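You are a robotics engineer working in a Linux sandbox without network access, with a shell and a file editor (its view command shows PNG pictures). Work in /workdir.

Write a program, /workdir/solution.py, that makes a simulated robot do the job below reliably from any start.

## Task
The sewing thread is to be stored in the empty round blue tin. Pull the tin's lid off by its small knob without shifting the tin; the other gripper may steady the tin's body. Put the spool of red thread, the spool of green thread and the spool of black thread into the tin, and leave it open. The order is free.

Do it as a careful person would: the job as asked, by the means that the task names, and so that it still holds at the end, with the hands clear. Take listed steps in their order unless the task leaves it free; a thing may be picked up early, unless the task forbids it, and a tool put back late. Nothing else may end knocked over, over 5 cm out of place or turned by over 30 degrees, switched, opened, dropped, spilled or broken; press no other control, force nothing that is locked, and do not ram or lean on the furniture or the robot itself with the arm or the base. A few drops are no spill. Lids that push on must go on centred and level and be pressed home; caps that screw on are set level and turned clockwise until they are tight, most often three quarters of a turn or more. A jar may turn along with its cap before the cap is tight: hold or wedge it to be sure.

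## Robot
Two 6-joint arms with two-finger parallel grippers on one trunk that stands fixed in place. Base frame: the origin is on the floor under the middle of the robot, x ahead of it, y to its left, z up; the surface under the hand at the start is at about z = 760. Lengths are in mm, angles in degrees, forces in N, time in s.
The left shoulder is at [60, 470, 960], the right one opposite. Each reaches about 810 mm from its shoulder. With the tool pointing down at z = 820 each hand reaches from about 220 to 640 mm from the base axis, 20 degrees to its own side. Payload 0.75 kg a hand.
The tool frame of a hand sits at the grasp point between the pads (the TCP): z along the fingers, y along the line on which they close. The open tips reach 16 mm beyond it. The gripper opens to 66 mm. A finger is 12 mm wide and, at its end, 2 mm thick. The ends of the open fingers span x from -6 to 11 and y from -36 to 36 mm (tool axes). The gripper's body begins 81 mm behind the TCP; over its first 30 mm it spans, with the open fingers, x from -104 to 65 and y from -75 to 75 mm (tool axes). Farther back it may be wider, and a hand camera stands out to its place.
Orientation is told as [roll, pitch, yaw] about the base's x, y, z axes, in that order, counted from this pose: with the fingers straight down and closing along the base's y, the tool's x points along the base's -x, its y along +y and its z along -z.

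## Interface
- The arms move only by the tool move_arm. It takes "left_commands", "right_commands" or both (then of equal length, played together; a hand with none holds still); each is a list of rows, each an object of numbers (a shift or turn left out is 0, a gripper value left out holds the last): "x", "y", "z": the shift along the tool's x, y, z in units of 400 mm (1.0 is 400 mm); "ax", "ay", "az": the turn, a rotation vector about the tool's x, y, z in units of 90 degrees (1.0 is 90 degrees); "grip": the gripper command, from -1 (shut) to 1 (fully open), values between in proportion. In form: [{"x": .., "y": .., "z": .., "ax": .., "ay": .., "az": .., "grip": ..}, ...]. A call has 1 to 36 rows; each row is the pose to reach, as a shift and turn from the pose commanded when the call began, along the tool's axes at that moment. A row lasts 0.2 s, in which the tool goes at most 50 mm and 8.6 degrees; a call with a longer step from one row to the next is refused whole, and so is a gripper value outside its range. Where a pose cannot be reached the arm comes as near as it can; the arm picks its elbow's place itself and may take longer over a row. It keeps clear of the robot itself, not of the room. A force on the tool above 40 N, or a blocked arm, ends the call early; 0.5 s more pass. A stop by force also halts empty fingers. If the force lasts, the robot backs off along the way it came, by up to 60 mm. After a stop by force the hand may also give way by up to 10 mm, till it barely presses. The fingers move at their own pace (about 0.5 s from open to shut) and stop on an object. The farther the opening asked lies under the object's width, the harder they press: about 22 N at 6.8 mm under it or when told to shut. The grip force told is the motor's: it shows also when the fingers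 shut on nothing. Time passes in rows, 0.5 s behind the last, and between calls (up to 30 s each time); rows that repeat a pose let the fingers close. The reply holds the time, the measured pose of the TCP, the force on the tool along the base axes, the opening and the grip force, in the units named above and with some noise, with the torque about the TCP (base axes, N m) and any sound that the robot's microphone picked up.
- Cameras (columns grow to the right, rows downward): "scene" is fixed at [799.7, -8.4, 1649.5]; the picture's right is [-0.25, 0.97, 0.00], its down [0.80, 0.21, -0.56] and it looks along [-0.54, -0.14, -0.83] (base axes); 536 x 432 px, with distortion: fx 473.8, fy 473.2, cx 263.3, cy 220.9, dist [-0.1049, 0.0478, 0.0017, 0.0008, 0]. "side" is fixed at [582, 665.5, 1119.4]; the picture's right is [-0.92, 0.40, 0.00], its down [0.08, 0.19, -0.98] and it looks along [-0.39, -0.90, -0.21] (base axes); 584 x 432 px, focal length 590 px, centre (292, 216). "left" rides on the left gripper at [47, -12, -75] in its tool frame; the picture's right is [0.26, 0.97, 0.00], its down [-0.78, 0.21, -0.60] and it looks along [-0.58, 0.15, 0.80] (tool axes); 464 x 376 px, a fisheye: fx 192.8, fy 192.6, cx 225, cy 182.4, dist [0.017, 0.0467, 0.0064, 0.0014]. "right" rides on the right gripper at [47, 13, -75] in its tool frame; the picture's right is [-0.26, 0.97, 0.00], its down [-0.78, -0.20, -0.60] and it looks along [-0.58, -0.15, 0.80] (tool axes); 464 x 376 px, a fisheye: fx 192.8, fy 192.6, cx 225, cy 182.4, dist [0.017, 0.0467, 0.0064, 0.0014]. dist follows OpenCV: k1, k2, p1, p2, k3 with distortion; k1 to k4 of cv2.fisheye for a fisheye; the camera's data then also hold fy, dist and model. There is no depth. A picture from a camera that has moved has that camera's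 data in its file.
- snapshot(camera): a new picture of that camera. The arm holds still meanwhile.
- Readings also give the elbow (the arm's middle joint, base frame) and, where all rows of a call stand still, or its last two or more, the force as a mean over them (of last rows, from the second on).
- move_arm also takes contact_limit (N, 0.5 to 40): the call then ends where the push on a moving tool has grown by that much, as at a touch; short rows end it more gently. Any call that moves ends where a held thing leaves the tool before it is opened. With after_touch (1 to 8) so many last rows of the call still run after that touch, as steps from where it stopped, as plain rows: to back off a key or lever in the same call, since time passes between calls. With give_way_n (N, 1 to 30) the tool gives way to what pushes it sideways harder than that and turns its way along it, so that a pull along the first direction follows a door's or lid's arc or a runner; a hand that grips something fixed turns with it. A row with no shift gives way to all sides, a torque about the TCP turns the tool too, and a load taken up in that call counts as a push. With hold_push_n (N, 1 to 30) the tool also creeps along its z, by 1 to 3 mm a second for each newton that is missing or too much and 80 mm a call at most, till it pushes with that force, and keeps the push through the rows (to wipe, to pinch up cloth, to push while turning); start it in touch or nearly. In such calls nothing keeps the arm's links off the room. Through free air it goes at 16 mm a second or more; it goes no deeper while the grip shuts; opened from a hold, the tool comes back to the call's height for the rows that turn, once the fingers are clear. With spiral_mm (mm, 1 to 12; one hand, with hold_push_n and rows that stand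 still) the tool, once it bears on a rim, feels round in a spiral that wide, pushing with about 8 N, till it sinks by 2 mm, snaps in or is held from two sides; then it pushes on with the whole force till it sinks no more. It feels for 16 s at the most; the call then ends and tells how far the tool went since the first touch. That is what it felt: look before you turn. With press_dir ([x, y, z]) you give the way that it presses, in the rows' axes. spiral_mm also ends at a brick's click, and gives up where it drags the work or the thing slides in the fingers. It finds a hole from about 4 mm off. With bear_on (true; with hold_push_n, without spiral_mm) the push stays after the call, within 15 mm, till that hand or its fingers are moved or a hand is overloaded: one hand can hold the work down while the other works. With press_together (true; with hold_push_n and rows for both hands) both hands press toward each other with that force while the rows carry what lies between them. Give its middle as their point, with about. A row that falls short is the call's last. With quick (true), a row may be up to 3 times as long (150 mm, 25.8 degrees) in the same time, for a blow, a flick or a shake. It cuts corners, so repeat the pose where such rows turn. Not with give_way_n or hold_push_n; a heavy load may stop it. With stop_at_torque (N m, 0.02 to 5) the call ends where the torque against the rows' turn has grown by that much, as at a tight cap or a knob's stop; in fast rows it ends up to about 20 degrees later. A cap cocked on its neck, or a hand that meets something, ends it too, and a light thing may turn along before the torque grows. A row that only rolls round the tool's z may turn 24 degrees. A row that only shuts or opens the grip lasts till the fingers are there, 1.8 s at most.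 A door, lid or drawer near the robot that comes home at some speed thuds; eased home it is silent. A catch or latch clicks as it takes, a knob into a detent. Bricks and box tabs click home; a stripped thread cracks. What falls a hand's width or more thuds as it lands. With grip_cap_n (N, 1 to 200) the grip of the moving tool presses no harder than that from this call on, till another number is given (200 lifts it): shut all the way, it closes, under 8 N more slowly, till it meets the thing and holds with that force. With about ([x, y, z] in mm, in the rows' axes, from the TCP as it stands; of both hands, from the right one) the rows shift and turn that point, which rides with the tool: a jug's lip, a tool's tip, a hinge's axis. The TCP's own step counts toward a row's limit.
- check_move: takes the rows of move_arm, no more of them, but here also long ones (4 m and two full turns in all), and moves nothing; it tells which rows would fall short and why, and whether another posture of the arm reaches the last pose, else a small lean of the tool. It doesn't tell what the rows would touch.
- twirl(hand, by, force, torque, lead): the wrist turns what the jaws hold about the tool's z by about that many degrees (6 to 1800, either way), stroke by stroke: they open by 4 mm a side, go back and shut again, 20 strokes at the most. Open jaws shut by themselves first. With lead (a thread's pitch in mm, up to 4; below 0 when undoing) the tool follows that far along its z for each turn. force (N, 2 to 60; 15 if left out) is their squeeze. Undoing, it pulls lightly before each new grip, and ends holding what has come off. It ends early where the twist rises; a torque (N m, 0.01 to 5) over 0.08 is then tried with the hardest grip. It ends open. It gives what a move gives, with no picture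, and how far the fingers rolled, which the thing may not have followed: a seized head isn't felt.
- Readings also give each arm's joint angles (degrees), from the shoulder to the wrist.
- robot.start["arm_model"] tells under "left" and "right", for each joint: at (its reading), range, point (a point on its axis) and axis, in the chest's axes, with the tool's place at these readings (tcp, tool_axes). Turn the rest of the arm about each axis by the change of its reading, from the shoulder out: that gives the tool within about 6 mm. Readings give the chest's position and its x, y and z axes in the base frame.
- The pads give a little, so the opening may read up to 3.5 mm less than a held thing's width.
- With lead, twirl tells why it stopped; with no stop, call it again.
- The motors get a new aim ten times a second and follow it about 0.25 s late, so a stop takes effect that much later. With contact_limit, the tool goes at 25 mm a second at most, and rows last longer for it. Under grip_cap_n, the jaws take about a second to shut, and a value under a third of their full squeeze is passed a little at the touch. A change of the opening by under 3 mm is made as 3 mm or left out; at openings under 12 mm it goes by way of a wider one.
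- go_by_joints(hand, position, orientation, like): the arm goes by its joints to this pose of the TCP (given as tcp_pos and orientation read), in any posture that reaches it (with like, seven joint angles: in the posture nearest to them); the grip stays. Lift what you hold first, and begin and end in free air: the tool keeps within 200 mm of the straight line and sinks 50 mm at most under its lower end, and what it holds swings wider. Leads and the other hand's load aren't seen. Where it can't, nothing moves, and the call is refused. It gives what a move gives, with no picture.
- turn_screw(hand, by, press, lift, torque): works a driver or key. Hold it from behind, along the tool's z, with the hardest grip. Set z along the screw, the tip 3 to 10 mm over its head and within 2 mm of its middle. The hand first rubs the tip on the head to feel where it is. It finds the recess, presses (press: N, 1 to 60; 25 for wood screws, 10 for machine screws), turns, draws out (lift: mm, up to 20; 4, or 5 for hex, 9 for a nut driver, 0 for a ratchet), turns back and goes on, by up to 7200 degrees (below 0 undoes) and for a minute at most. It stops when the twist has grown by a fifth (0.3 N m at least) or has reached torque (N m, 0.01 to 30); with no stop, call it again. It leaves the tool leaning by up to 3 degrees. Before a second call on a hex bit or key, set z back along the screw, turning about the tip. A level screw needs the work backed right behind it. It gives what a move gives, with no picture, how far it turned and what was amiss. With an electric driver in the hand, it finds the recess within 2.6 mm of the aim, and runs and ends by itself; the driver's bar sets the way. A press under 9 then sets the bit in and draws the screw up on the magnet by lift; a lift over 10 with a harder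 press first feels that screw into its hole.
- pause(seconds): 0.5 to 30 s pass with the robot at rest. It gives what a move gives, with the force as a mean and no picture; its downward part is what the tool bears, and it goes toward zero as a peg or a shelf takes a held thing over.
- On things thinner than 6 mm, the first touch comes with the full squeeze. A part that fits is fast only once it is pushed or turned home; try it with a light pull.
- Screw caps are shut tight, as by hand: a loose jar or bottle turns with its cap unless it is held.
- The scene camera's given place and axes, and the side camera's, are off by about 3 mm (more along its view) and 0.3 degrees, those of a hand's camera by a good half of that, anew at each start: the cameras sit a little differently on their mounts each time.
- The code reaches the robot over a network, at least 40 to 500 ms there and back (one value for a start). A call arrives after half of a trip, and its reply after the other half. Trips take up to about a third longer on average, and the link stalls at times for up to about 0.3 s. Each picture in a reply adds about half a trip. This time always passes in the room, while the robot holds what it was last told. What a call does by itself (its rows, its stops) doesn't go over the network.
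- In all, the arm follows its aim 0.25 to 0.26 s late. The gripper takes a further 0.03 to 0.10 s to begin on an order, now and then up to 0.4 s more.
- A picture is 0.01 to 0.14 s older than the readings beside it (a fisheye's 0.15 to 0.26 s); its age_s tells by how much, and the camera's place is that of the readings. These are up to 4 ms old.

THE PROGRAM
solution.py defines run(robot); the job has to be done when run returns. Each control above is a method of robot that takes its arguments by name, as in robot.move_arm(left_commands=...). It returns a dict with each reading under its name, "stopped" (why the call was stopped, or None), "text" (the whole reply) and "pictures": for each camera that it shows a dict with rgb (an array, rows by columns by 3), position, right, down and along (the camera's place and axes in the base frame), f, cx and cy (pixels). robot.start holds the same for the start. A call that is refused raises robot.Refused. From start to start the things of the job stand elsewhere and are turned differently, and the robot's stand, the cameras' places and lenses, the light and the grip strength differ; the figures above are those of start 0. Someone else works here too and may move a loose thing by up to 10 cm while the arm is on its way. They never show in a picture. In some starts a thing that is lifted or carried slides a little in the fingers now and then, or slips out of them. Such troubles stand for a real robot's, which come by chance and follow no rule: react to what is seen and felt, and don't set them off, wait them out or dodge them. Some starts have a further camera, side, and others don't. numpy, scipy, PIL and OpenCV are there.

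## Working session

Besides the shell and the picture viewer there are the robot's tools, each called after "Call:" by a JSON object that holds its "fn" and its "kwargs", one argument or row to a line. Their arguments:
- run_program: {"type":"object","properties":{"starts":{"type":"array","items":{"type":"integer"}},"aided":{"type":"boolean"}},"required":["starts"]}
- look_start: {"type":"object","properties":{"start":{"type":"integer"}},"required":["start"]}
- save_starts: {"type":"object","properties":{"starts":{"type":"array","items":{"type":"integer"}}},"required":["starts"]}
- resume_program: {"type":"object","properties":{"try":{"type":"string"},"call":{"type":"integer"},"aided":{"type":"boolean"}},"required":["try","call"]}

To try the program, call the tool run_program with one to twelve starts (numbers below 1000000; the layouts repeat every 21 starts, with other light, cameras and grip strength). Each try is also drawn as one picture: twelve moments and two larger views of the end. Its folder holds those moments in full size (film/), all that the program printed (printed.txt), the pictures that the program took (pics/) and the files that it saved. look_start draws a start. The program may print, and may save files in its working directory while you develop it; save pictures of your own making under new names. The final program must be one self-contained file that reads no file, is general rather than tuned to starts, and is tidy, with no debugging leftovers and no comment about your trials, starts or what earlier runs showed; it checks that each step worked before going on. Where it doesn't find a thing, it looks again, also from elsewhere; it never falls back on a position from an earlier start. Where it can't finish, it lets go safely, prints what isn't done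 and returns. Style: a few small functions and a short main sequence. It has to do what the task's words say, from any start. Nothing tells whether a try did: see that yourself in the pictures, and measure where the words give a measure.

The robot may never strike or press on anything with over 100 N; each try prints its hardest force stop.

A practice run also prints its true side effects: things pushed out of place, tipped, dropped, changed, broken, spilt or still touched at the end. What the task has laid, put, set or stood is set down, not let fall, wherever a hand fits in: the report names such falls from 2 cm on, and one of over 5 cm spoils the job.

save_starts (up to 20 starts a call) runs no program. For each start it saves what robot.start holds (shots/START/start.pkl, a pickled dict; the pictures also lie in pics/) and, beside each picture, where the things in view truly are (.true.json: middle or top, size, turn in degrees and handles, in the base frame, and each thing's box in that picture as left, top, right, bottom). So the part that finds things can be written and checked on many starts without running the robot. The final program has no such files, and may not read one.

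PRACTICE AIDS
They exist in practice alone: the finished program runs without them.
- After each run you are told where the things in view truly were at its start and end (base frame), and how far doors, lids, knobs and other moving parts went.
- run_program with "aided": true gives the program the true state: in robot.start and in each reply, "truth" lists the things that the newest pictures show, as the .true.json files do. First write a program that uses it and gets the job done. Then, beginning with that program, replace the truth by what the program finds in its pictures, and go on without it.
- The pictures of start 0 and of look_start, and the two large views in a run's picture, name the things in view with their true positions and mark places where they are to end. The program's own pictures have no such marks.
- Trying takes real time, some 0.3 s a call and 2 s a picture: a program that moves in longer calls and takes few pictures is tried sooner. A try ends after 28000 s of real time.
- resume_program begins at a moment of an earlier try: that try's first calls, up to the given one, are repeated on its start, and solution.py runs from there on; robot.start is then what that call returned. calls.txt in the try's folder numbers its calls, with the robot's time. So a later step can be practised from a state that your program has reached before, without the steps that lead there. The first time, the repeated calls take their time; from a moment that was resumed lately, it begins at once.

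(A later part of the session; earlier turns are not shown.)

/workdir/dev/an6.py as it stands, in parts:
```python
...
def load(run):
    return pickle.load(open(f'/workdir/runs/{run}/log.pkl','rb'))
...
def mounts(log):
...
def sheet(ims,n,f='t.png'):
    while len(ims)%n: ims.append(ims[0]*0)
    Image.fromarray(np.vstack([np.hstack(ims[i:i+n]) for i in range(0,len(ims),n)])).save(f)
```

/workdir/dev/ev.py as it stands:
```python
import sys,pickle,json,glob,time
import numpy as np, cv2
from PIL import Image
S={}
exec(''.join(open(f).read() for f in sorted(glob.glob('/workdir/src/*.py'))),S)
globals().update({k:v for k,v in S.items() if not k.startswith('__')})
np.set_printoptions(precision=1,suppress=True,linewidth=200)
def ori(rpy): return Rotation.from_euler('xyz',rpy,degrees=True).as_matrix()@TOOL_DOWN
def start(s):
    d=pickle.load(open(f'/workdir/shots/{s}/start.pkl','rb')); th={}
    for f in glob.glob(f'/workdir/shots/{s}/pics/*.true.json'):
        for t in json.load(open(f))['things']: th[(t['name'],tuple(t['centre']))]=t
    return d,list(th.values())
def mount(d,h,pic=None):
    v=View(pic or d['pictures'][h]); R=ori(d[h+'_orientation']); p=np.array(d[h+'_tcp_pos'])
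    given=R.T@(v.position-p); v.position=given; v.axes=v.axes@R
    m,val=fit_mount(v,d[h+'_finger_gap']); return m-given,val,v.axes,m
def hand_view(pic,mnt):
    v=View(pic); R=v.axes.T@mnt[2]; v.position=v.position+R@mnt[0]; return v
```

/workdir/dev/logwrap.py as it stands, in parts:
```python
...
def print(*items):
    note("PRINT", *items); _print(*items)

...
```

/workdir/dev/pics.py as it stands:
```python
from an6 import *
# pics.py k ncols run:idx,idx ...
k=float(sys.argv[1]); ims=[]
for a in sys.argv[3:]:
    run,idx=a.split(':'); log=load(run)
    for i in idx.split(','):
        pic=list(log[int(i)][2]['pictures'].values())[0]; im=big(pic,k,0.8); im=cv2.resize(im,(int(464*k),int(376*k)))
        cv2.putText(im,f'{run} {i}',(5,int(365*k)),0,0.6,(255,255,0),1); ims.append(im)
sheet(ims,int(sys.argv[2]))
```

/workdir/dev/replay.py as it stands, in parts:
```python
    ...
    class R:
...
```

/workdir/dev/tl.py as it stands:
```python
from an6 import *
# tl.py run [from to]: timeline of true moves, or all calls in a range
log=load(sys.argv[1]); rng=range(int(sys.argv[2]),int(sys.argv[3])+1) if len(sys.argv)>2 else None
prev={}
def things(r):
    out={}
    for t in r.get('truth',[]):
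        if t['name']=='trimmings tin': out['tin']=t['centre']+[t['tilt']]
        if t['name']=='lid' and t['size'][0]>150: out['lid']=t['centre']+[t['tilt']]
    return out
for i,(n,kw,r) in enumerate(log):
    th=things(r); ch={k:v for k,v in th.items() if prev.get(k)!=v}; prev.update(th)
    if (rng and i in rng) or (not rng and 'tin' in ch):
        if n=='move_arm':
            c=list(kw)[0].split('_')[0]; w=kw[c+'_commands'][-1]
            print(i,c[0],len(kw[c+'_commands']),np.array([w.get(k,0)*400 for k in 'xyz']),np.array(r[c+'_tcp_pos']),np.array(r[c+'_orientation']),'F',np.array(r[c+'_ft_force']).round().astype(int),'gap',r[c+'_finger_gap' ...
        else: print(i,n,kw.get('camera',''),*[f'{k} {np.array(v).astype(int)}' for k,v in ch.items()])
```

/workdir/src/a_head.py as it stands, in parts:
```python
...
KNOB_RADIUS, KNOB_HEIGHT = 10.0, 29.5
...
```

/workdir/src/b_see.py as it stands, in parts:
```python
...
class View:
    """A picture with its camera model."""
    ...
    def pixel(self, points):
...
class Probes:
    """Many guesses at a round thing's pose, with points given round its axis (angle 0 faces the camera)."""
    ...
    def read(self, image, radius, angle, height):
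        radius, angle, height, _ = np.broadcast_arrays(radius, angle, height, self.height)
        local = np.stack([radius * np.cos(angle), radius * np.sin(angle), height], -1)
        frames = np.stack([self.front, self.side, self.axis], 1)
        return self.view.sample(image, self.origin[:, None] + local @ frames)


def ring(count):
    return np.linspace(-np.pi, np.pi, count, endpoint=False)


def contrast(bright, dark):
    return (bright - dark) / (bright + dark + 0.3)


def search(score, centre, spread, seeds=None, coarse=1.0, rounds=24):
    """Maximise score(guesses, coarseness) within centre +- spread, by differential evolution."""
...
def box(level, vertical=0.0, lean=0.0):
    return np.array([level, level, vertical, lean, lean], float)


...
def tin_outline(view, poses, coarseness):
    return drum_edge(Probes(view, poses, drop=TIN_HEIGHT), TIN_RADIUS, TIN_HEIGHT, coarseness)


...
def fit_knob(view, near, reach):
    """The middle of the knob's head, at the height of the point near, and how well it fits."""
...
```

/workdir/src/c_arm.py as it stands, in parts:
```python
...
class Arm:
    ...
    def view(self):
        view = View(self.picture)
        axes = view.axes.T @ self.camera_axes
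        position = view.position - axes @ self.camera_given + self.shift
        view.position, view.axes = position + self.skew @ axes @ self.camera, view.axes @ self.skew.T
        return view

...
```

Call:
{"fn": "run_program", "kwargs": {
  "starts": [33,42,44,45,50,53],
  "aided": true
}}

```text
start 33: the program ran to its end; ended at 345 s after 185 calls; force stops 0; side effects: none; picture: runs/011_start33/film.png
truly, at the start (base frame, mm): trimmings tin middle [450.0, -100.0, 802.0], turned 90.0 degrees; thread spool middle [304.0, 151.0, 781.0], turned 106.0 degrees; thread spool middle [463.0, -291.0, 781.0], turned -144.0 degrees; thread spool middle [428.0, -231.0, 781.0], turned -135.0 degrees; lid middle [450.0, -100.0, 848.0], turned 90.0 degrees
truly, at the end (base frame, mm): trimmings tin middle [450.0, -100.0, 802.0], turned 90.0 degrees; thread spool middle [485.0, -50.0, 785.0], turned 94.0 degrees; thread spool middle [471.0, -215.0, 781.0], turned -140.0 degrees; thread spool middle [428.0, -231.0, 781.0], turned -135.0 degrees; glue gun plug middle [430.0, 612.0, 774.0], turned 90.0 degrees; lid middle [443.0, -260.0, 822.0], turned 89.0 degrees; outlet switch middle [350.0, 612.0, 765.0], turned to 12.0 degrees (shut -12.0, open 12.0); bead bowl middle [650.0, -500.0, 783.0], turned 90.0 degrees; lid middle [765.0, -470.0, 844.0], turned 90.0 degrees; ornament stand middle [672.0, -680.0, 864.0], turned 90.0 degrees; bead jar middle [765.0, -470.0, 804.0], turned 90.0 degrees
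truly, parts that move: outlet switch turns from -12 (shut) to 12 (open) degrees: 12 at the start, 12 to 12 on the way, 12 at the end
inject {'lid': ('side', 110), 'spool': ('up', 125)} {'lid': 0, 'spool': 1}
INJECTED lid [  -6. -134.   45.] 0.0
Trouble: the right hand lost its load
Trouble: the green spool is not where it was
Trouble: the black spool is not where it was
Not done: store the green spool

start 42: the program ran to its end; ended at 471 s after 312 calls; force stops 0; side effects: none; picture: runs/011_start42/film.png
truly, at the start (base frame, mm): trimmings tin middle [450.0, -100.0, 802.0], turned 90.0 degrees; thread spool middle [339.0, 92.0, 781.0], turned -31.0 degrees; thread spool middle [308.0, -123.0, 781.0], turned 179.0 degrees; thread spool middle [503.0, -361.0, 781.0], turned -118.0 degrees; lid middle [450.0, -100.0, 848.0], turned 90.0 degrees
truly, at the end (base frame, mm): trimmings tin middle [449.0, -100.0, 802.0], turned 90.0 degrees; thread spool middle [504.0, -92.0, 785.0], turned -79.0 degrees; thread spool middle [430.0, -55.0, 785.0], turned -90.0 degrees; thread spool middle [422.0, -117.0, 785.0], turned -88.0 degrees; lid middle [463.0, -536.0, 777.0], turned -31.0 degrees; glue gun plug middle [430.0, 612.0, 774.0], turned 90.0 degrees; outlet switch middle [350.0, 612.0, 765.0], turned to 12.0 degrees (shut -12.0, open 12.0); bead bowl middle [650.0, -500.0, 783.0], turned 90.0 degrees; lid middle [765.0, -470.0, 844.0], turned 90.0 degrees; ornament stand middle [672.0, -680.0, 864.0], turned 90.0 degrees; bead jar middle [765.0, -470.0, 804.0], turned 90.0 degrees
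truly, parts that move: outlet switch turns from -12 (shut) to 12 (open) degrees: 12 at the start, 12 to 12 on the way, 12 at the end
inject {'lid': ('side', 25), 'spool': ('up', 125)} {'lid': 0, 'spool': 0}
INJECTED lid [ -3. -27.  49.] 0.0
Trouble: the right hand lost its load
stopped: stopped in row 3 (right hand): the held thing left the tool; the commanded pose is now the measured one
Trouble: the right hand lost its load
stopped: stopped in row 13 (right hand): the held thing left the tool; the commanded pose is now the measured one
Trouble: the right hand lost its load
The three spools are in the open tin.

start 44: the program ran to its end; ended at 424 s after 294 calls; force stops 0; side effects: none; picture: runs/011_start44/film.png
truly, at the start (base frame, mm): trimmings tin middle [500.0, 50.0, 802.0], turned 90.0 degrees; thread spool middle [432.0, 191.0, 781.0], turned 53.0 degrees; thread spool middle [364.0, -143.0, 781.0], turned -67.0 degrees; thread spool middle [459.0, -193.0, 781.0], turned -138.0 degrees; lid middle [500.0, 50.0, 848.0], turned 90.0 degrees
truly, at the end (base frame, mm): trimmings tin middle [500.0, 52.0, 802.0], turned 90.0 degrees; thread spool middle [498.0, 92.0, 785.0], turned 20.0 degrees; thread spool middle [556.0, 21.0, 785.0], turned -44.0 degrees; thread spool middle [487.0, 42.0, 785.0], turned -103.0 degrees; lid middle [477.0, 405.0, 777.0], turned 91.0 degrees; outlet switch middle [400.0, 762.0, 765.0], turned to 12.0 degrees (shut -12.0, open 12.0); glue gun plug middle [480.0, 762.0, 774.0], turned 90.0 degrees; bead bowl middle [700.0, -350.0, 783.0], turned 90.0 degrees; ornament stand middle [722.0, -530.0, 864.0], turned 90.0 degrees
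truly, parts that move: outlet switch turns from -12 (shut) to 12 (open) degrees: 12 at the start, 12 to 12 on the way, 12 at the end
inject {'lid': ('up', 15), 'spool': ('up', 125)} {'lid': 0, 'spool': 2}
INJECTED lid [-0. -1. 15.] 0.0
Trouble: the left hand lost its load
The three spools are in the open tin.

start 45: the program ran to its end; ended at 363 s after 287 calls; force stops 0; side effects: none; picture: runs/011_start45/film.png
truly, at the start (base frame, mm): trimmings tin middle [450.0, -100.0, 802.0], turned 90.0 degrees; thread spool middle [383.0, 97.0, 781.0], turned -107.0 degrees; thread spool middle [394.0, -312.0, 781.0], turned -132.0 degrees; thread spool middle [410.0, -257.0, 781.0], turned 83.0 degrees; lid middle [450.0, -100.0, 848.0], turned 90.0 degrees; bead bowl middle [650.0, -500.0, 783.0], turned 90.0 degrees; lid middle [765.0, -470.0, 844.0], turned 90.0 degrees; pipe cleaner middle [703.0, -222.0, 763.0]; bead jar middle [765.0, -470.0, 804.0], turned 90.0 degrees; pipe cleaner middle [732.0, -223.0, 763.0]
truly, at the end (base frame, mm): trimmings tin middle [449.0, -100.0, 802.0], turned 90.0 degrees; thread spool middle [493.0, -61.0, 785.0], turned -123.0 degrees; thread spool middle [423.0, -123.0, 785.0], turned -134.0 degrees; thread spool middle [469.0, -109.0, 785.0], turned 64.0 degrees; lid middle [452.0, -513.0, 777.0], turned 93.0 degrees; glue gun plug middle [430.0, 612.0, 774.0], turned 90.0 degrees; outlet switch middle [350.0, 612.0, 765.0], turned to 12.0 degrees (shut -12.0, open 12.0); bead bowl middle [650.0, -500.0, 783.0], turned 90.0 degrees; lid middle [765.0, -470.0, 844.0], turned 90.0 degrees; ornament stand middle [672.0, -680.0, 864.0], turned 90.0 degrees; bead jar middle [765.0, -470.0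, 804.0], turned 90.0 degrees
truly, parts that move: outlet switch turns from -12 (shut) to 12 (open) degrees: 12 at the start, 12 to 12 on the way, 12 at the end
inject {'lid': ('side', 25), 'spool': ('up', 125)} {'lid': 0, 'spool': 0}
INJECTED lid [  1. -28.  48.] 0.0
Trouble: the right hand lost its load
stopped: stopped in row 3 (right hand): the held thing left the tool; the commanded pose is now the measured one
Trouble: the right hand lost its load
The three spools are in the open tin.

start 50: the program ran to its end; ended at 367 s after 242 calls; force stops 0; side effects: black thread was dropped, not set down; thread spool was let fall 12 cm into its place; picture: runs/011_start50/film.png
truly, at the start (base frame, mm): trimmings tin middle [550.0, 0.0, 802.0], turned 90.0 degrees; thread spool middle [519.0, 210.0, 781.0], turned 9.0 degrees; thread spool middle [470.0, -192.0, 781.0], turned -5.0 degrees; thread spool middle [516.0, -138.0, 781.0], turned 138.0 degrees; lid middle [550.0, 0.0, 848.0], turned 90.0 degrees
truly, at the end (base frame, mm): trimmings tin middle [551.0, -2.0, 802.0], turned 90.0 degrees; thread spool middle [601.0, 9.0, 785.0], turned 60.0 degrees; thread spool middle [542.0, -18.0, 785.0], turned 20.0 degrees; thread spool middle [533.0, 38.0, 778.0], turned -138.0 degrees; lid middle [531.0, -395.0, 777.0], turned 89.0 degrees; outlet switch middle [450.0, 712.0, 765.0], turned to 12.0 degrees (shut -12.0, open 12.0); glue gun plug middle [530.0, 712.0, 774.0], turned 90.0 degrees; bead bowl middle [750.0, -400.0, 783.0], turned 90.0 degrees
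truly, parts that move: outlet switch turns from -12 (shut) to 12 (open) degrees: 12 at the start, 12 to 12 on the way, 12 at the end
inject {'lid': ('up', 15), 'spool': ('side', 110)} {'lid': 0, 'spool': 2}
INJECTED lid [ 1.  1. 15.] 0.0
Trouble: the right hand lost its load
INJECTED spool [ 25. 133.  96.] 0.0
Trouble: the right hand lost its load
The three spools are in the open tin.

start 53: the program ran to its end; ended at 196 s after 114 calls; force stops 0; side effects: none; picture: runs/011_start53/film.png
truly, at the start (base frame, mm): trimmings tin middle [450.0, 0.0, 802.0], turned 90.0 degrees; thread spool middle [349.0, 179.0, 781.0], turned -161.0 degrees; thread spool middle [323.0, -164.0, 781.0], turned -12.0 degrees; thread spool middle [521.0, -134.0, 781.0], turned -27.0 degrees; lid middle [450.0, 0.0, 848.0], turned 90.0 degrees
truly, at the end (base frame, mm): trimmings tin middle [450.0, -1.0, 802.0], turned 90.0 degrees; thread spool middle [347.0, 182.0, 783.0], turned -161.0 degrees; thread spool middle [323.0, -164.0, 781.0], turned -12.0 degrees; thread spool middle [521.0, -134.0, 781.0], turned -27.0 degrees; glue gun plug middle [430.0, 712.0, 774.0], turned 90.0 degrees; outlet switch middle [350.0, 712.0, 765.0], turned to 12.0 degrees (shut -12.0, open 12.0); bead bowl middle [650.0, -400.0, 783.0], turned 90.0 degrees; lid middle [443.0, 143.0, 824.0], turned 91.0 degrees; ornament stand middle [672.0, -580.0, 864.0], turned 90.0 degrees; lid middle [765.0, -370.0, 844.0], turned 90.0 degrees; yarn ball middle [729.0, 279.0, 806.0], turned 110.0 degrees
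truly, parts that move: outlet switch turns from -12 (shut) to 12 (open) degrees: 12 at the start, 12 to 12 on the way, 12 at the end
inject {'lid': ('side', 110), 'spool': ('up', 125)} {'lid': 0, 'spool': 1}
INJECTED lid [ -8. 110.  45.] 0.0
Trouble: the left hand lost its load
Trouble: the lid is not to be seen
Trouble: the lid is not to be seen
Trouble: the lid is not to be seen
Trouble: the lid is not to be seen
Trouble: the lid is not to be seen
Trouble: the lid is not to be seen
Trouble: the lid is not to be seen
Trouble: the lid is not to be seen
Trouble: the lid is not to be seen
Trouble: the lid is not to be seen
Trouble: the lid is not to be seen
Not done: open the tin, store the red spool, store the green spool, store the black spool
```

```bash
cd /workdir/dev; grep -v "miss\|held\|grasp\|seek" ../runs/011_start42/notes.txt | head -60; echo; grep -B6 -A3 "left the tool" ../runs/011_start45/notes.txt; grep -A4 INJ ../runs/011_start53/notes.txt; grep -A4 INJ ../runs/011_start33/notes.txt;  grep "seek black" ../runs/011_start33/notes.txt
```

```text
   3 tin [452.1 -98.  845.    0.    0. ] 0.19 0.04
   5 tin [ 439.3 -123.9  845.     0.     0. ] 0.35 0.06
   8 tin [ 445.4 -102.1  845.     0.     0. ] 0.56 0.12
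  11 align left [ 2.1 -6.7 -0.2] [2.  2.3] 0.11 shift [0. 0. 0.]
  14 align right [ 4.7 -0.2 -5.7] [0.7 3.3] 0.11 shift [0. 0. 0.]
  27 spot [ 405.4 -530.1  760. ] 25.30
  29 lid [ 2.2 -2.9  1.3] [ 1.1 -1.3] 0.15
  30 lid [ 2.4 -7.9  3.7] [ 0.9 -0.7] 0.16
  34 knob [ 0.5  0.3 20.7] 0.15
  42 knob [-3.3  0.4 -0.1] 0.14
  44 knob [ 0.7 -0.2 -0.3] 0.13
  54 foot 1.00
  54 PRINT INJECTED lid [ -3. -27.  49.] 0.00
  55 PRINT Trouble: the right hand lost its load
  59 tin [451.1 -95.  845.    0.    0. ] 0.34 0.06
  61 tin [439.2 -94.  845.    0.    0. ] 0.24 0.06
  64 tin [ 446.6 -114.8  845.     0.     0. ] 0.24 0.06
  67 tin [435.3 -95.7 845.    0.    0. ] 0.95 0.14
  70 spot [ 411.3 -531.7  760. ] 31.00
  72 lid [ 14.1 -45.3  12.2] [ 1.5 -9.6] 0.08
  74 lid [  9.9 -47.7  17.9] [  2.5 -10.7] 0.11
  78 knob [-0.8  1.8 22.6] 0.17
  84 knob [-1.2  0.2  0.6] 0.16
  89 PRINT Trouble: the right hand lost its load
  94 tin [449.  -92.4 845.    0.    0. ] 0.36 0.06
  96 tin [437.4 -98.5 845.    0.    0. ] 0.23 0.08
  99 tin [ 433.1 -108.8  845.     0.     0. ] 0.21 0.06
 102 tin [432.1 -96.4 845.    0.    0. ] 0.94 0.12
 105 spot [ 416.1 -532.4  760. ] 35.00
 107 lid [ 26.5 -50.4  10.1] [ 3.3 -7.9] 0.06
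 109 lid [ 24.8 -60.1  15.3] [  4.5 -11.5] 0.10
 114 knob [ 0.5  2.2 22.1] 0.17
 117 knob [ 0.1 -0.4 -0.1] 0.14
 127 foot 0.70
 128 PRINT Trouble: the right hand lost its load
 132 tin [451.1 -94.5 845.    0.    0. ] 0.02 0.07
 134 tin [ 437.5 -101.1  845.     0.     0. ] 0.02 0.11
 134 plan green right 16.41
 138 spool green [17.2 -8.5 -2.3 -0.  -0. ] 0.73
 142 spool green [ 0.9 -1.8 -0.1  0.   0. ] 0.72
 148 spool green [-2.5 -1.3  3.7  0.  -0. ] 0.59
 151 spool green [-0.3 -0.3  0.1 -0.   0. ] 0.61
 157 place [-22.   44.  -59.8] 16.53
 159 align right [11.3 -8.5  1.3] [ 1.  -1.2] 0.16 shift [-6.2 -6.9  3.5]
 164 align right [-3.4  0.2 -0.7] [-0.3  0.2] 0.08 shift [-18.8   3.2   0.6]
 175 sunk [0.2 1.3 0.2] 3.80
 185 tin [444.6 -87.7 845.    0.    0. ] 0.02 0.07
 187 tin [ 435.1 -103.9  845.     0.     0. ] 0.02 0.11
 194 plan black right 16.23
 197 spool black [ 19.8 -28.1  -1.5   0.   -0. ] 0.67
 201 spool black [-2.9 -0.1 -0.8  0.  -0. ] 0.63
 207 spool black [ 3.2 -2.3  3.8  0.  -0. ] 0.46
 211 spool black [ 0.6 -0.4 -0.6 -0.   0. ] 0.52
 216 place [-27.5 -22.  -59.7] 16.63
 218 align right [-1.9  8.8 -0. ] [0.3 0.4] 0.24 shift [-15.2   2.9   1.5]
 223 align right [ 3.4 -6.3  0.4] [ 0.2 -0.3] 0.22 shift [-13.8  -6.4   1.2]
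 233 sunk [0.9 3.3 0.8] 2.90
 243 tin [441.9 -88.3 845.    0.    0. ] 0.03 0.06
 245 tin [ 435.6 -103.   845.     0.     0. ] 0.02 0.12
 247 plan red right 15.51

  41 spot [ 458.8 -510.6  760. ] 25.49
  43 lid [  0.3 -29.5  14.3] [ 1.7 -9.3] 0.09
  45 lid [ -0.4 -34.4  18.7] [  2.3 -10.1] 0.10
  51 knob [-3.9  1.  21. ] 0.15
  57 knob [4.1 0.1 0.2] 0.15
  62 knob [-1.2 -0.3  0.8] 0.15
  66 PRINT stopped: stopped in row 3 (right hand): the held thing left the tool; the commanded pose is now the measured one
  66 PRINT Trouble: the right hand lost its load
  71 tin [442.6 -98.4 845.    0.    0. ] 0.92 0.19
  73 spot [ 446.6 -514.4  760. ] 35.24
  40 PRINT INJECTED lid [ -8. 110.  45.] 0.00
  41 PRINT Trouble: the left hand lost its load
  45 tin [452.7   4.6 845.    0.    0. ] 0.52 0.18
  47 spot [436.7 376.6 760. ] 28.00
  49 lid [  5.9 -15.6  -7.8] [ 4.2 -7.6] 0.04
  38 PRINT INJECTED lid [  -6. -134.   45.] 0.00
  39 PRINT Trouble: the right hand lost its load
  43 tin [ 446.1 -104.6  845.     0.     0. ] 0.08 0.17
  43 plan green right 16.67
  43 grasp 16.67 0.00
  10 seek black [ 423.4 -235.   780.6    0.     0. ] 0.80
 159 seek black [482.7 -52.8 782.1  -0.1  -0.1] 0.52
 161 seek black [409.2 235.2 775.5   1.5  -0.2] 0.37
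 164 seek black [ 416.6 -439.   774.7   -1.6   -0.3] 0.46
 167 seek black [ 708.5 -210.   773.8    0.1   -1.6] 0.35
 170 seek black [414.5 -52.9 775.2   1.5  -0.3] 0.40
 173 seek black [523.5 198.7 775.7  -1.6  -0.3] 0.30
 176 seek black [ 522.  -415.3  774.3    1.5   -0.3] 0.34
 179 seek black [650.7  23.8 774.7   0.1  -1.6] 0.27
 182 seek black [ 593.3 -473.8  773.8   -1.5   -0.3] 0.35
```

View /workdir/runs/011_start33/film.png

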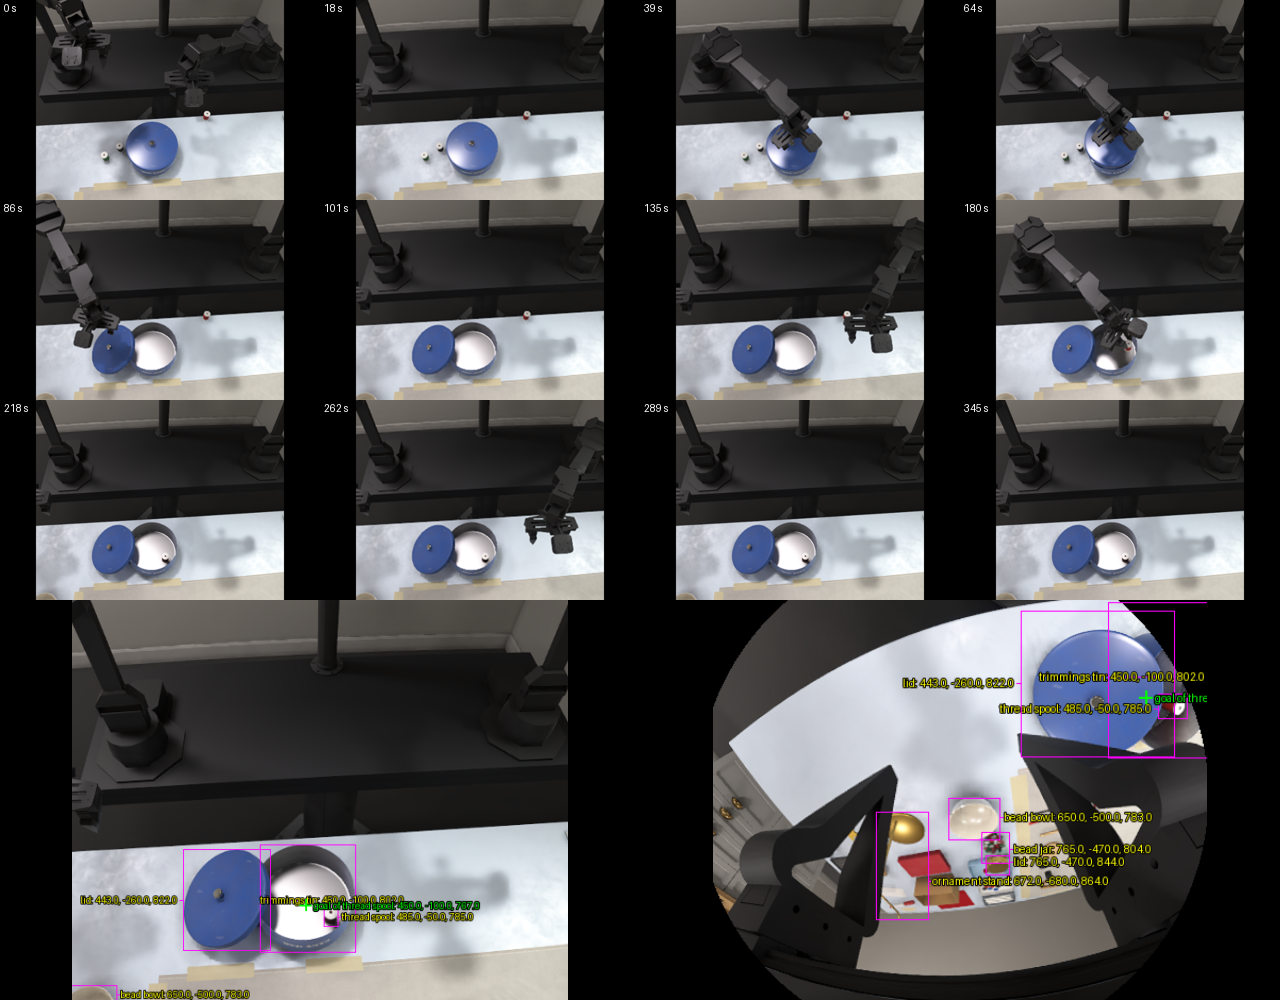

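```bash
cd /workdir/dev; python3 pics.py 1.3 3 011_start42:3,5,8,132 011_start53:45,49; python3 - <<'E'
from an6 import *
log=load('011_start42')
for i in (3,132):
    pic=log[i][2]['pictures']['scene']; v=View(pic); print(v.position)
    pose,e=search(lambda p,c: tin_outline(v,p,0.1+.9*c),np.r_[450,-100,845,0,0],box(15)); pr=Probes(v,pose[None],drop=85)
    print(pose,e,[pr.read(v.blue,98,np.radians([-50,-25,0,25,50]),h).round(2).tolist() for h in (20,60)])
E
python3 tl.py 011_start42 84 90; python3 tl.py 011_start45 62 67
```

```text
[ 230.6 -756.  1488.8]
[449.5 -93.3 845.    0.    0. ] 0.08031647704046918 [[[0.4000000059604645, 0.5600000023841858, -0.03999999910593033, -0.07000000029802322, -0.05000000074505806]], [[0.38999998569488525, 0.5400000214576721, 0.5600000023841858, -0.05999999865889549, -0.09000000357627869]]]
[ 230.6 -756.  1488.8]
[449.5 -93.3 845.    0.    0. ] 0.12532312033545168 [[[0.41999998688697815, 0.5699999928474426, 0.10000000149011612, 0.009999999776482582, -0.05999999865889549]], [[0.4399999976158142, 0.550000011920929, 0.12999999523162842, -0.07999999821186066, -0.07999999821186066]]]
84 snapshot right
85 r 2 [0 0 0] [ 451.6 -140.6  885.4] [-2.1  2.8 44.9] F [11  9  0] gap 19.5  lid [ 449 -133  858   10]
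86 r 3 [ 0.2 -0.2 -4. ] [ 451.4 -141.2  886.6] [-2.   2.9 45. ] F [ 3  0 -8] gap 19.2  lid [ 449 -134  859   11]
87 r 3 [-0.1 -0.  -4. ] [ 450.9 -141.4  889.5] [-2.   3.1 45. ] F [ 4  3 -8] gap 18.6  tin [ 449 -100  802    0] lid [ 448 -134  862   13]
88 r 3 [-0.3 -0.1 -4. ] [ 451.1 -141.2  892. ] [-2.1  2.9 44.9] F [ 3  2 -8] gap 18.6  lid [ 448 -133  864   14]
89 r 3 [-0.2 -0.1 -4. ] [ 452.2 -140.9  899.3] [-2.3  2.5 45. ] F [-2 -1  0] gap 0.0 stopped in row 3 (right hand): the held thing left the tool; the commanded pose is now the measured one lid [ 460 -147  856   10]
90 r 2 [0 0 0] [ 451.3 -140.2  899.2] [-2.1  2.4 45. ] F [2 3 2] gap 13.9 
62 snapshot right
63 r 2 [0 0 0] [ 450.4 -134.3  886.8] [ 3.1 -0.5 44.3] F [ 0 -1  5] gap 19.2 
64 r 3 [ -2.5   1.  -23.1] [ 451.  -135.   890.5] [ 2.9 -0.6 44.3] F [ 6  5 -6] gap 18.6  lid [ 451 -133  860   12]
65 r 3 [-0.  -0.2 -4. ] [ 450.3 -135.5  892.7] [ 2.9 -0.5 44.3] F [  0  -1 -10] gap 18.4  lid [ 450 -134  862   13]
66 r 3 [-0.5  0.6 -4. ] [ 451.5 -134.4  900. ] [ 3.2 -0.7 44.2] F [3 2 1] gap 0.0 stopped in row 3 (right hand): the held thing left the tool; the commanded pose is now the measured one tin [ 449 -100  802    0] lid [ 457 -140  857   10]
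67 r 2 [0 0 0] [ 451.6 -134.4  900. ] [ 3.2 -0.7 44.2] F [2 1 1] gap 14.0 
```

View /workdir/dev/t.png

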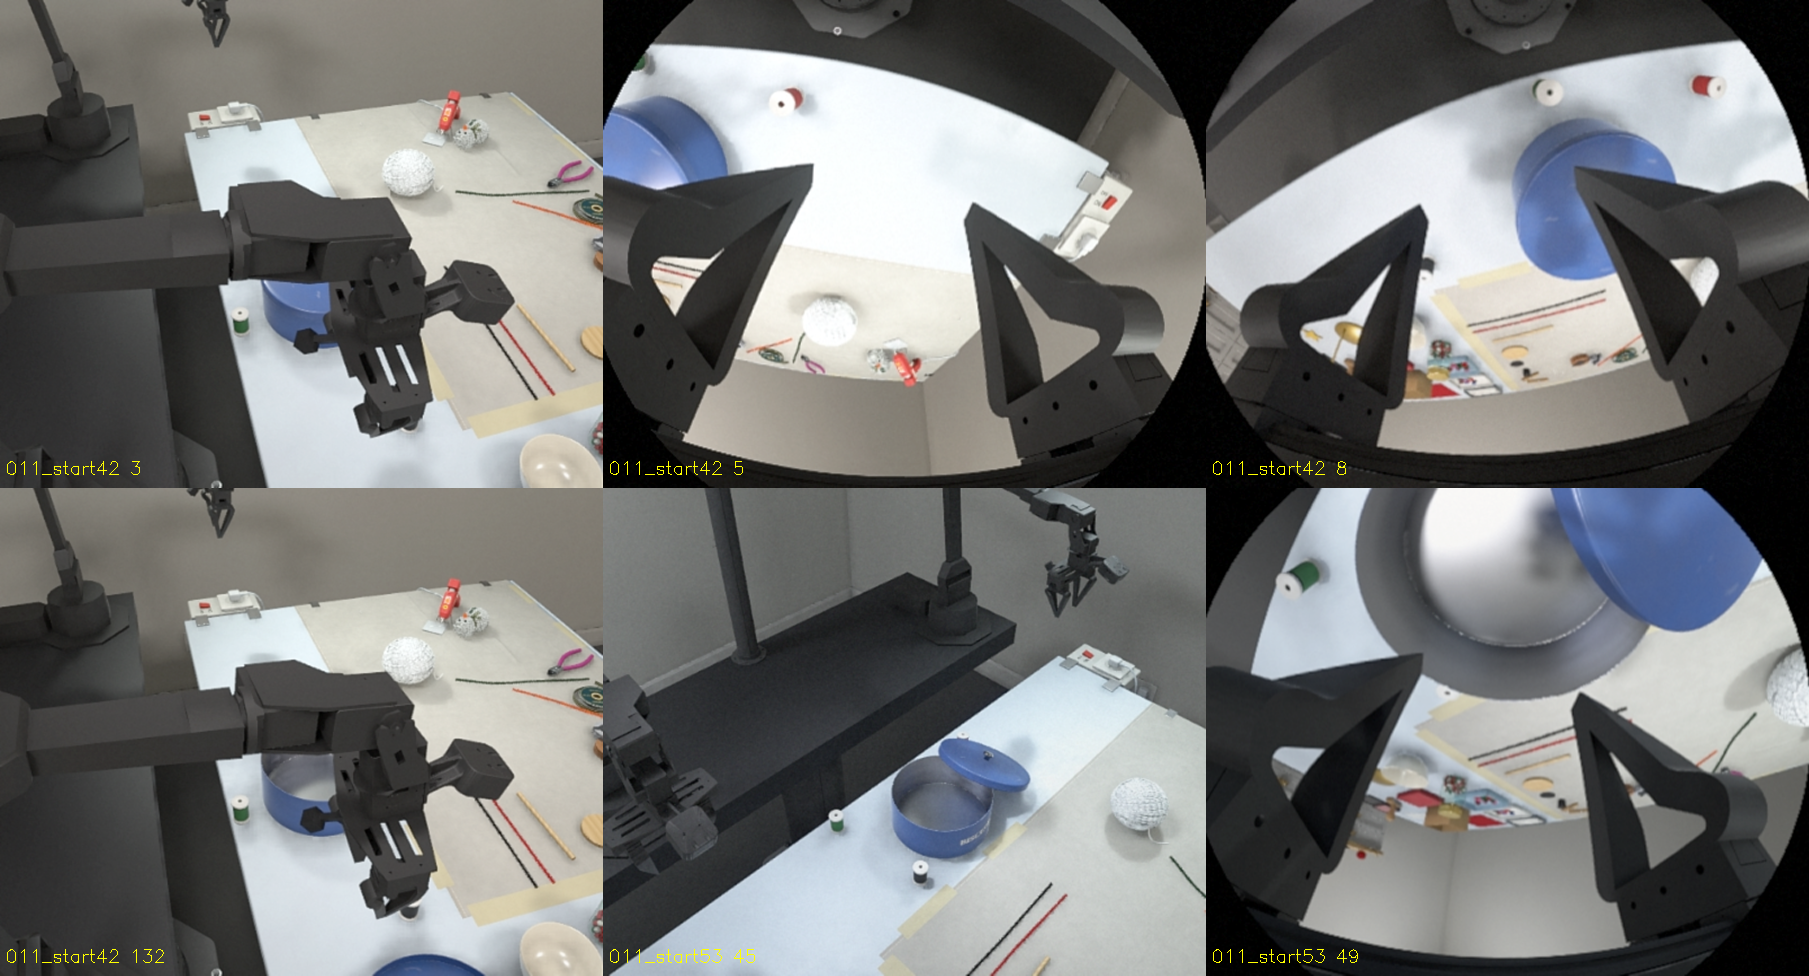

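Call:
{"fn": "save_starts", "kwargs": {
  "starts": [42,43,46,47,48,49,51,52,54,55,56,57,58,59,60,61,62,63,64,65]
}}

```text
shots/42: start.pkl, pics/000_scene.true.json, pics/000_right.true.json, pics/000_left.true.json, pics/000_side.true.json
shots/43: start.pkl, pics/000_scene.true.json, pics/000_right.true.json, pics/000_left.true.json, pics/000_side.true.json
shots/46: start.pkl, pics/000_scene.true.json, pics/000_right.true.json, pics/000_left.true.json, pics/000_side.true.json
shots/47: start.pkl, pics/000_scene.true.json, pics/000_right.true.json, pics/000_left.true.json, pics/000_side.true.json
shots/48: start.pkl, pics/000_scene.true.json, pics/000_right.true.json, pics/000_left.true.json, pics/000_side.true.json
shots/49: start.pkl, pics/000_scene.true.json, pics/000_right.true.json, pics/000_left.true.json, pics/000_side.true.json
shots/51: start.pkl, pics/000_scene.true.json, pics/000_right.true.json, pics/000_left.true.json, pics/000_side.true.json
shots/52: start.pkl, pics/000_scene.true.json, pics/000_right.true.json, pics/000_left.true.json, pics/000_side.true.json
shots/54: start.pkl, pics/000_scene.true.json, pics/000_right.true.json, pics/000_left.true.json, pics/000_side.true.json
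shots/55: start.pkl, pics/000_scene.true.json, pics/000_right.true.json, pics/000_left.true.json, pics/000_side.true.json
shots/56: start.pkl, pics/000_scene.true.json, pics/000_right.true.json, pics/000_left.true.json, pics/000_side.true.json
shots/57: start.pkl, pics/000_scene.true.json, pics/000_right.true.json, pics/000_left.true.json, pics/000_side.true.json
shots/58: start.pkl, pics/000_scene.true.json, pics/000_right.true.json, pics/000_left.true.json, pics/000_side.true.json
shots/59: start.pkl, pics/000_scene.true.json, pics/000_right.true.json, pics/000_left.true.json, pics/000_side.true.json
shots/60: start.pkl, pics/000_scene.true.json, pics/000_right.true.json, pics/000_left.true.json, pics/000_side.true.json
shots/61: start.pkl, pics/000_scene.true.json, pics/000_right.true.json, pics/000_left.true.json, pics/000_side.true.json
shots/62: start.pkl, pics/000_scene.true.json, pics/000_right.true.json, pics/000_left.true.json, pics/000_side.true.json
shots/63: start.pkl, pics/000_scene.true.json, pics/000_right.true.json, pics/000_left.true.json, pics/000_side.true.json
shots/64: start.pkl, pics/000_scene.true.json, pics/000_right.true.json, pics/000_left.true.json, pics/000_side.true.json
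shots/65: start.pkl, pics/000_scene.true.json, pics/000_right.true.json, pics/000_left.true.json, pics/000_side.true.json
```

Call:
{"fn": "save_starts", "kwargs": {
  "starts": [66,67,68,69,70,71,72,73,74,75,76,77,78,79,80,81,82,83,84,85]
}}

```text
shots/66: start.pkl, pics/000_scene.true.json, pics/000_right.true.json, pics/000_left.true.json, pics/000_side.true.json
shots/67: start.pkl, pics/000_scene.true.json, pics/000_right.true.json, pics/000_left.true.json, pics/000_side.true.json
shots/68: start.pkl, pics/000_scene.true.json, pics/000_right.true.json, pics/000_left.true.json, pics/000_side.true.json
shots/69: start.pkl, pics/000_scene.true.json, pics/000_right.true.json, pics/000_left.true.json, pics/000_side.true.json
shots/70: start.pkl, pics/000_scene.true.json, pics/000_right.true.json, pics/000_left.true.json, pics/000_side.true.json
shots/71: start.pkl, pics/000_scene.true.json, pics/000_right.true.json, pics/000_left.true.json, pics/000_side.true.json
shots/72: start.pkl, pics/000_scene.true.json, pics/000_right.true.json, pics/000_left.true.json, pics/000_side.true.json
shots/73: start.pkl, pics/000_scene.true.json, pics/000_right.true.json, pics/000_left.true.json, pics/000_side.true.json
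shots/74: start.pkl, pics/000_scene.true.json, pics/000_right.true.json, pics/000_left.true.json, pics/000_side.true.json
shots/75: start.pkl, pics/000_scene.true.json, pics/000_right.true.json, pics/000_left.true.json, pics/000_side.true.json
shots/76: start.pkl, pics/000_scene.true.json, pics/000_right.true.json, pics/000_left.true.json, pics/000_side.true.json
shots/77: start.pkl, pics/000_scene.true.json, pics/000_right.true.json, pics/000_left.true.json, pics/000_side.true.json
shots/78: start.pkl, pics/000_scene.true.json, pics/000_right.true.json, pics/000_left.true.json, pics/000_side.true.json
shots/79: start.pkl, pics/000_scene.true.json, pics/000_right.true.json, pics/000_left.true.json, pics/000_side.true.json
shots/80: start.pkl, pics/000_scene.true.json, pics/000_right.true.json, pics/000_left.true.json, pics/000_side.true.json
shots/81: start.pkl, pics/000_scene.true.json, pics/000_right.true.json, pics/000_left.true.json, pics/000_side.true.json
shots/82: start.pkl, pics/000_scene.true.json, pics/000_right.true.json, pics/000_left.true.json, pics/000_side.true.json
shots/83: start.pkl, pics/000_scene.true.json, pics/000_right.true.json, pics/000_left.true.json, pics/000_side.true.json
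shots/84: start.pkl, pics/000_scene.true.json, pics/000_right.true.json, pics/000_left.true.json, pics/000_side.true.json
shots/85: start.pkl, pics/000_scene.true.json, pics/000_right.true.json, pics/000_left.true.json, pics/000_side.true.json
```

```bash
cd /workdir/dev; python3 - <<'E'
from ev import *
import os
rows=[]
for s in sorted(int(x) for x in os.listdir('/workdir/shots')):
    d,th=start(s); p=d['pictures']['scene']; pos=np.array(p['position']); al=np.array(p['along']); aim=pos+al*(760-pos[2])/al[2]
    rel=pos-aim
    rows.append((np.degrees(np.arctan2(rel[1],rel[0])),s,pos,aim[:2],np.degrees(np.arcsin(-al[2])),p['f'],p['rgb'].shape[:2],'side' in d['pictures']))
rows.sort(key=lambda r:r[0])
for r in rows[:10]+rows[10:-10:6]+rows[-10:]: print('%.0f'%r[0],r[1],r[2].round(),r[3].round(),'el %.0f f %.0f'%(r[4],r[5]),r[6],r[7])
E
```

```text
-151 35 [-323. -478. 1739.] [554.  17.] el 44 f 529 (432, 536) True
-150 18 [-328. -430. 1917.] [507.  55.] el 50 f 529 (432, 536) True
-148 81 [-222. -324. 1483.] [552. 160.] el 38 f 445 (432, 536) True
-146 47 [-226. -408. 1544.] [495.  80.] el 42 f 475 (432, 536) True
-143 75 [-495. -600. 1619.] [588. 217.] el 32 f 529 (432, 536) True
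-143 66 [-124. -366. 1531.] [490.  99.] el 45 f 514 (432, 536) True
-138 38 [ -67. -432. 1608.] [450.  41.] el 50 f 459 (432, 536) True
-138 59 [-227. -514. 1361.] [546. 192.] el 30 f 519 (432, 536) True
-105 42 [ 231. -756. 1489.] [447.  56.] el 41 f 518 (432, 536) True
-97 69 [ 301. -817. 1369.] [421.  99.] el 33 f 458 (432, 536) True
-81 29 [ 510. -433. 1572.] [426. 126.] el 55 f 462 (432, 536) True
-52 19 [ 798. -571. 1843.] [311.  53.] el 54 f 529 (432, 536) True
-41 68 [ 813. -577. 1472.] [192. -45.] el 41 f 455 (432, 536) True
-35 63 [ 809. -482. 1538.] [232. -73.] el 48 f 415 (432, 536) True
-23 12 [ 900. -329. 1459.] [177. -18.] el 42 f 483 (432, 536) True
-4 70 [ 840. -200. 1633.] [ 220. -162.] el 55 f 510 (432, 536) True
11 39 [ 834.   49. 1619.] [188. -74.] el 53 f 480 (432, 536) True
17 8 [1005.  213. 1436.] [198. -38.] el 39 f 529 (432, 536) True
32 56 [ 925.  261. 1364.] [ 124. -242.] el 33 f 512 (432, 536) True
36 4 [ 867.  251. 1467.] [ 154. -268.] el 39 f 480 (432, 536) True
48 20 [ 600.  248. 1608.] [ 215. -175.] el 56 f 529 (432, 536) True
51 46 [ 780.  438. 1356.] [ 147. -331.] el 31 f 499 (432, 536) True
51 72 [ 768.  439. 1414.] [ 183. -275.] el 35 f 477 (432, 536) True
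52 6 [ 766.  472. 1376.] [ 193. -253.] el 34 f 521 (432, 536) True
52 9 [ 898.  619. 1704.] [ 219. -256.] el 40 f 529 (432, 536) True
56 25 [ 817.  601. 1740.] [ 202. -308.] el 42 f 529 (432, 536) True
58 82 [ 647.  475. 1496.] [ 279. -105.] el 47 f 511 (432, 536) True
61 11 [ 602.  575. 1422.] [ 196. -162.] el 38 f 505 (432, 536) True
76 23 [ 483.  623. 1374.] [ 288. -186.] el 36 f 491 (432, 536) True
82 58 [ 419.  603. 1436.] [ 305. -198.] el 40 f 529 (432, 536) True
```

```bash
cd /workdir/dev; cat kn1.py; cat > kn2.py <<'E'
from an6 import *
import glob,os
def knob_score(view):
    def score(poses, coarseness):
        probes = Probes(view, poses)
        step = 1.3 * probes.pixel_size + coarseness
        dome = -np.cos(ring(36)) * probes.offset ** 2 / (probes.offset ** 2 + probes.height ** 2)
        inside, outside, around = (probes.read(view.rgb, KNOB_RADIUS + s, ring(36), dome * (2.5 + 0.6 * s)) for s in (-step, step, step + 2.5))
        edge = np.linalg.norm(contrast(outside, inside), axis=2)
        return (np.minimum(edge, 0.25) - np.minimum(np.linalg.norm(contrast(around, outside), axis=2), 0.1)).mean(1)
    return score
ims=[]
runs=sorted(os.path.basename(p) for a in sys.argv[1:] for p in glob.glob(f'/workdir/runs/{a}*'))
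for run in runs:
    log=load(run); M=mounts(log[:45])
    for g,(n,kw,r) in enumerate(log):
        if n=='move_arm' and list(kw.values())[0][0].get('grip')==-1 and log[g-1][0]=='snapshot':
            c=list(kw)[0].split('_')[0]
            if r[c+'_finger_gap']>22.5: continue
            last=log[g-2][2]; R=ori(last[c+'_orientation']); p=np.array(last[c+'_tcp_pos'])
            v=hand_view(log[g-1][2]['pictures'][c],M[c]); near=p+9*R[:,2]
            k0,f0=fit_knob(v,near,6)
            vals=[]
            for dz in range(-12,13,2):
                q=k0+(k0-v.position)*dz/(k0-v.position)[2]
                vals.append(search(knob_score(v),np.r_[q,0,0],box(2),rounds=6,coarse=0.2)[1])
            print(run,g,'gap',r[c+'_finger_gap'],'dz',range(-12,13,2)[int(np.argmax(vals))],(np.array(vals)*100).round().astype(int))
            u=v.pixel(k0).astype(int); im=log[g-1][2]['pictures'][c]['rgb'][u[1]-35:u[1]+35,u[0]-35:u[0]+35]
            ims.append(cv2.resize(im,(210,210),interpolation=cv2.INTER_CUBIC))
sheet(ims,7)
E
python3 kn2.py 009 010 011
```

```text
from replay import *
ims=[]
for run in sys.argv[1:]:
    log=load(run); V=replay(run)
    idx=[int(l.split()[0]) for l in open(f'/workdir/runs/{run}/notes.txt') if ' knob ' in l and 'PRINT' not in l]
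    for i in idx:
        v=view_at(log,V,i); lid=[t for t in log[i][2]['truth'] if t['name']=='lid' and t['size'][0]>150][0]
        kn=np.array(lid['handles'][0]); p,f=fit_knob(v,kn+[0,0,1],20)
        print(run,i,p-kn,f,V[i]['tcp']-kn)
        k=6; im=big(log[i][2]['pictures'][V[i]['name']],k); P=Probes(v,np.r_[p,0,0][None]); a=ring(36); s2=(P.offset**2/(P.offset**2+P.height**2))[0,0]; draw(im,v,p+10*np.outer(np.cos(a),P.front[0])+10*np.outer(np.sin(a),P.side[0])-2.5*s2*np.outer(np.cos(a),UP),k)
        u=(v.pixel(p)*k).astype(int); ims.append(np.pad(im,((300,300),(300,300),(0,0)))[u[1]:u[1]+600,u[0]+60:u[0]+540])
sheet(ims,4)
009_start0 29 gap 20.1 dz 4 [12 12 13 14 14 14 14 15 15 14 11  8  6]
009_start2 30 gap 20.2 dz 2 [ 7  8  8  8  8  8  9 10  9  9  6  5  4]
009_start3 33 gap 20.0 dz 2 [14 14 14 14 14 15 14 16 15 16 13  8  6]
009_start8 29 gap 20.3 dz 4 [ 7  8  8  9  9 10 10  9 12 11  8  5  4]
010_start26 44 gap 20.1 dz 4 [12 12 13 13 14 15 15 14 15 14 12  9  7]
010_start27 23 gap 19.8 dz 4 [13 13 14 14 14 14 13 14 15 15 12 10  9]
010_start28 28 gap 19.9 dz 4 [11 11 13 14 15 14 14 16 16 13 10  7  6]
010_start30 30 gap 19.7 dz 4 [12 12 12 12 13 14 13 14 16 15 13  9  6]
010_start31 23 gap 20.1 dz -2 [ 6  6  7  9 10 11 10 10 10  9  8  6  6]
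010_start32 44 gap 20.0 dz 2 [11 11 11 11 12 12 13 14 12 11 10  8  7]
010_start33 29 gap 20.1 dz 6 [11 12 12 12 13 14 14 14 14 16 15 11  7]
010_start34 24 gap 20.2 dz 6 [10 12 12 12 11 11 12 12 13 14 12  9  6]
010_start36 27 gap 20.2 dz 6 [13 12 12 13 14 15 14 15 16 16 14 11  7]
010_start38 28 gap 19.6 dz 4 [12 13 13 13 14 14 15 15 17 16 14  9  6]
010_start40 23 gap 20.3 dz 2 [ 9  9  9 10 11 11 11 12 12 11  9  7  6]
010_start41 28 gap 19.8 dz -2 [15 15 15 15 16 16 16 16 16 15 12 10  7]
011_start33 30 gap 19.7 dz 4 [11 11 12 13 14 14 14 14 15 14 12  8  6]
011_start42 45 gap 19.8 dz 4 [12 12 12 12 13 12 13 15 15 13 10  7  6]
011_start42 85 gap 19.5 dz 0 [14 14 14 13 14 16 16 15 11  9  8  7  6]
011_start42 118 gap 19.2 dz 0 [13 13 13 13 13 14 15 15 12 10  8  7  6]
011_start44 39 gap 20.1 dz -2 [10 10 11 10 10 11 11 10  9  8  7  5  4]
011_start44 70 gap 19.7 dz 0 [ 9 10 10 10 10 11 11 10  9  8  7  5  4]
011_start45 24 gap 19.4 dz 4 [12 12 13 13 14 14 13 14 15 15 11  8  6]
011_start45 63 gap 19.2 dz 0 [12 13 13 13 13 14 14 13 11  9  7  7  6]
011_start45 87 gap 19.2 dz -8 [12 13 13 13 13 13 13 13 13 12 10  9  8]
011_start50 32 gap 20.2 dz -2 [ 6  7  7  8 10 11 11 11  9  6  5  4  3]
011_start50 57 gap 20.2 dz -2 [ 7  8  8  9  9 11 10 11 11  7  5  4  4]
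011_start53 31 gap 20.2 dz 4 [ 7  8  9 11 10 11 13 13 13 12  9  7  6]
```

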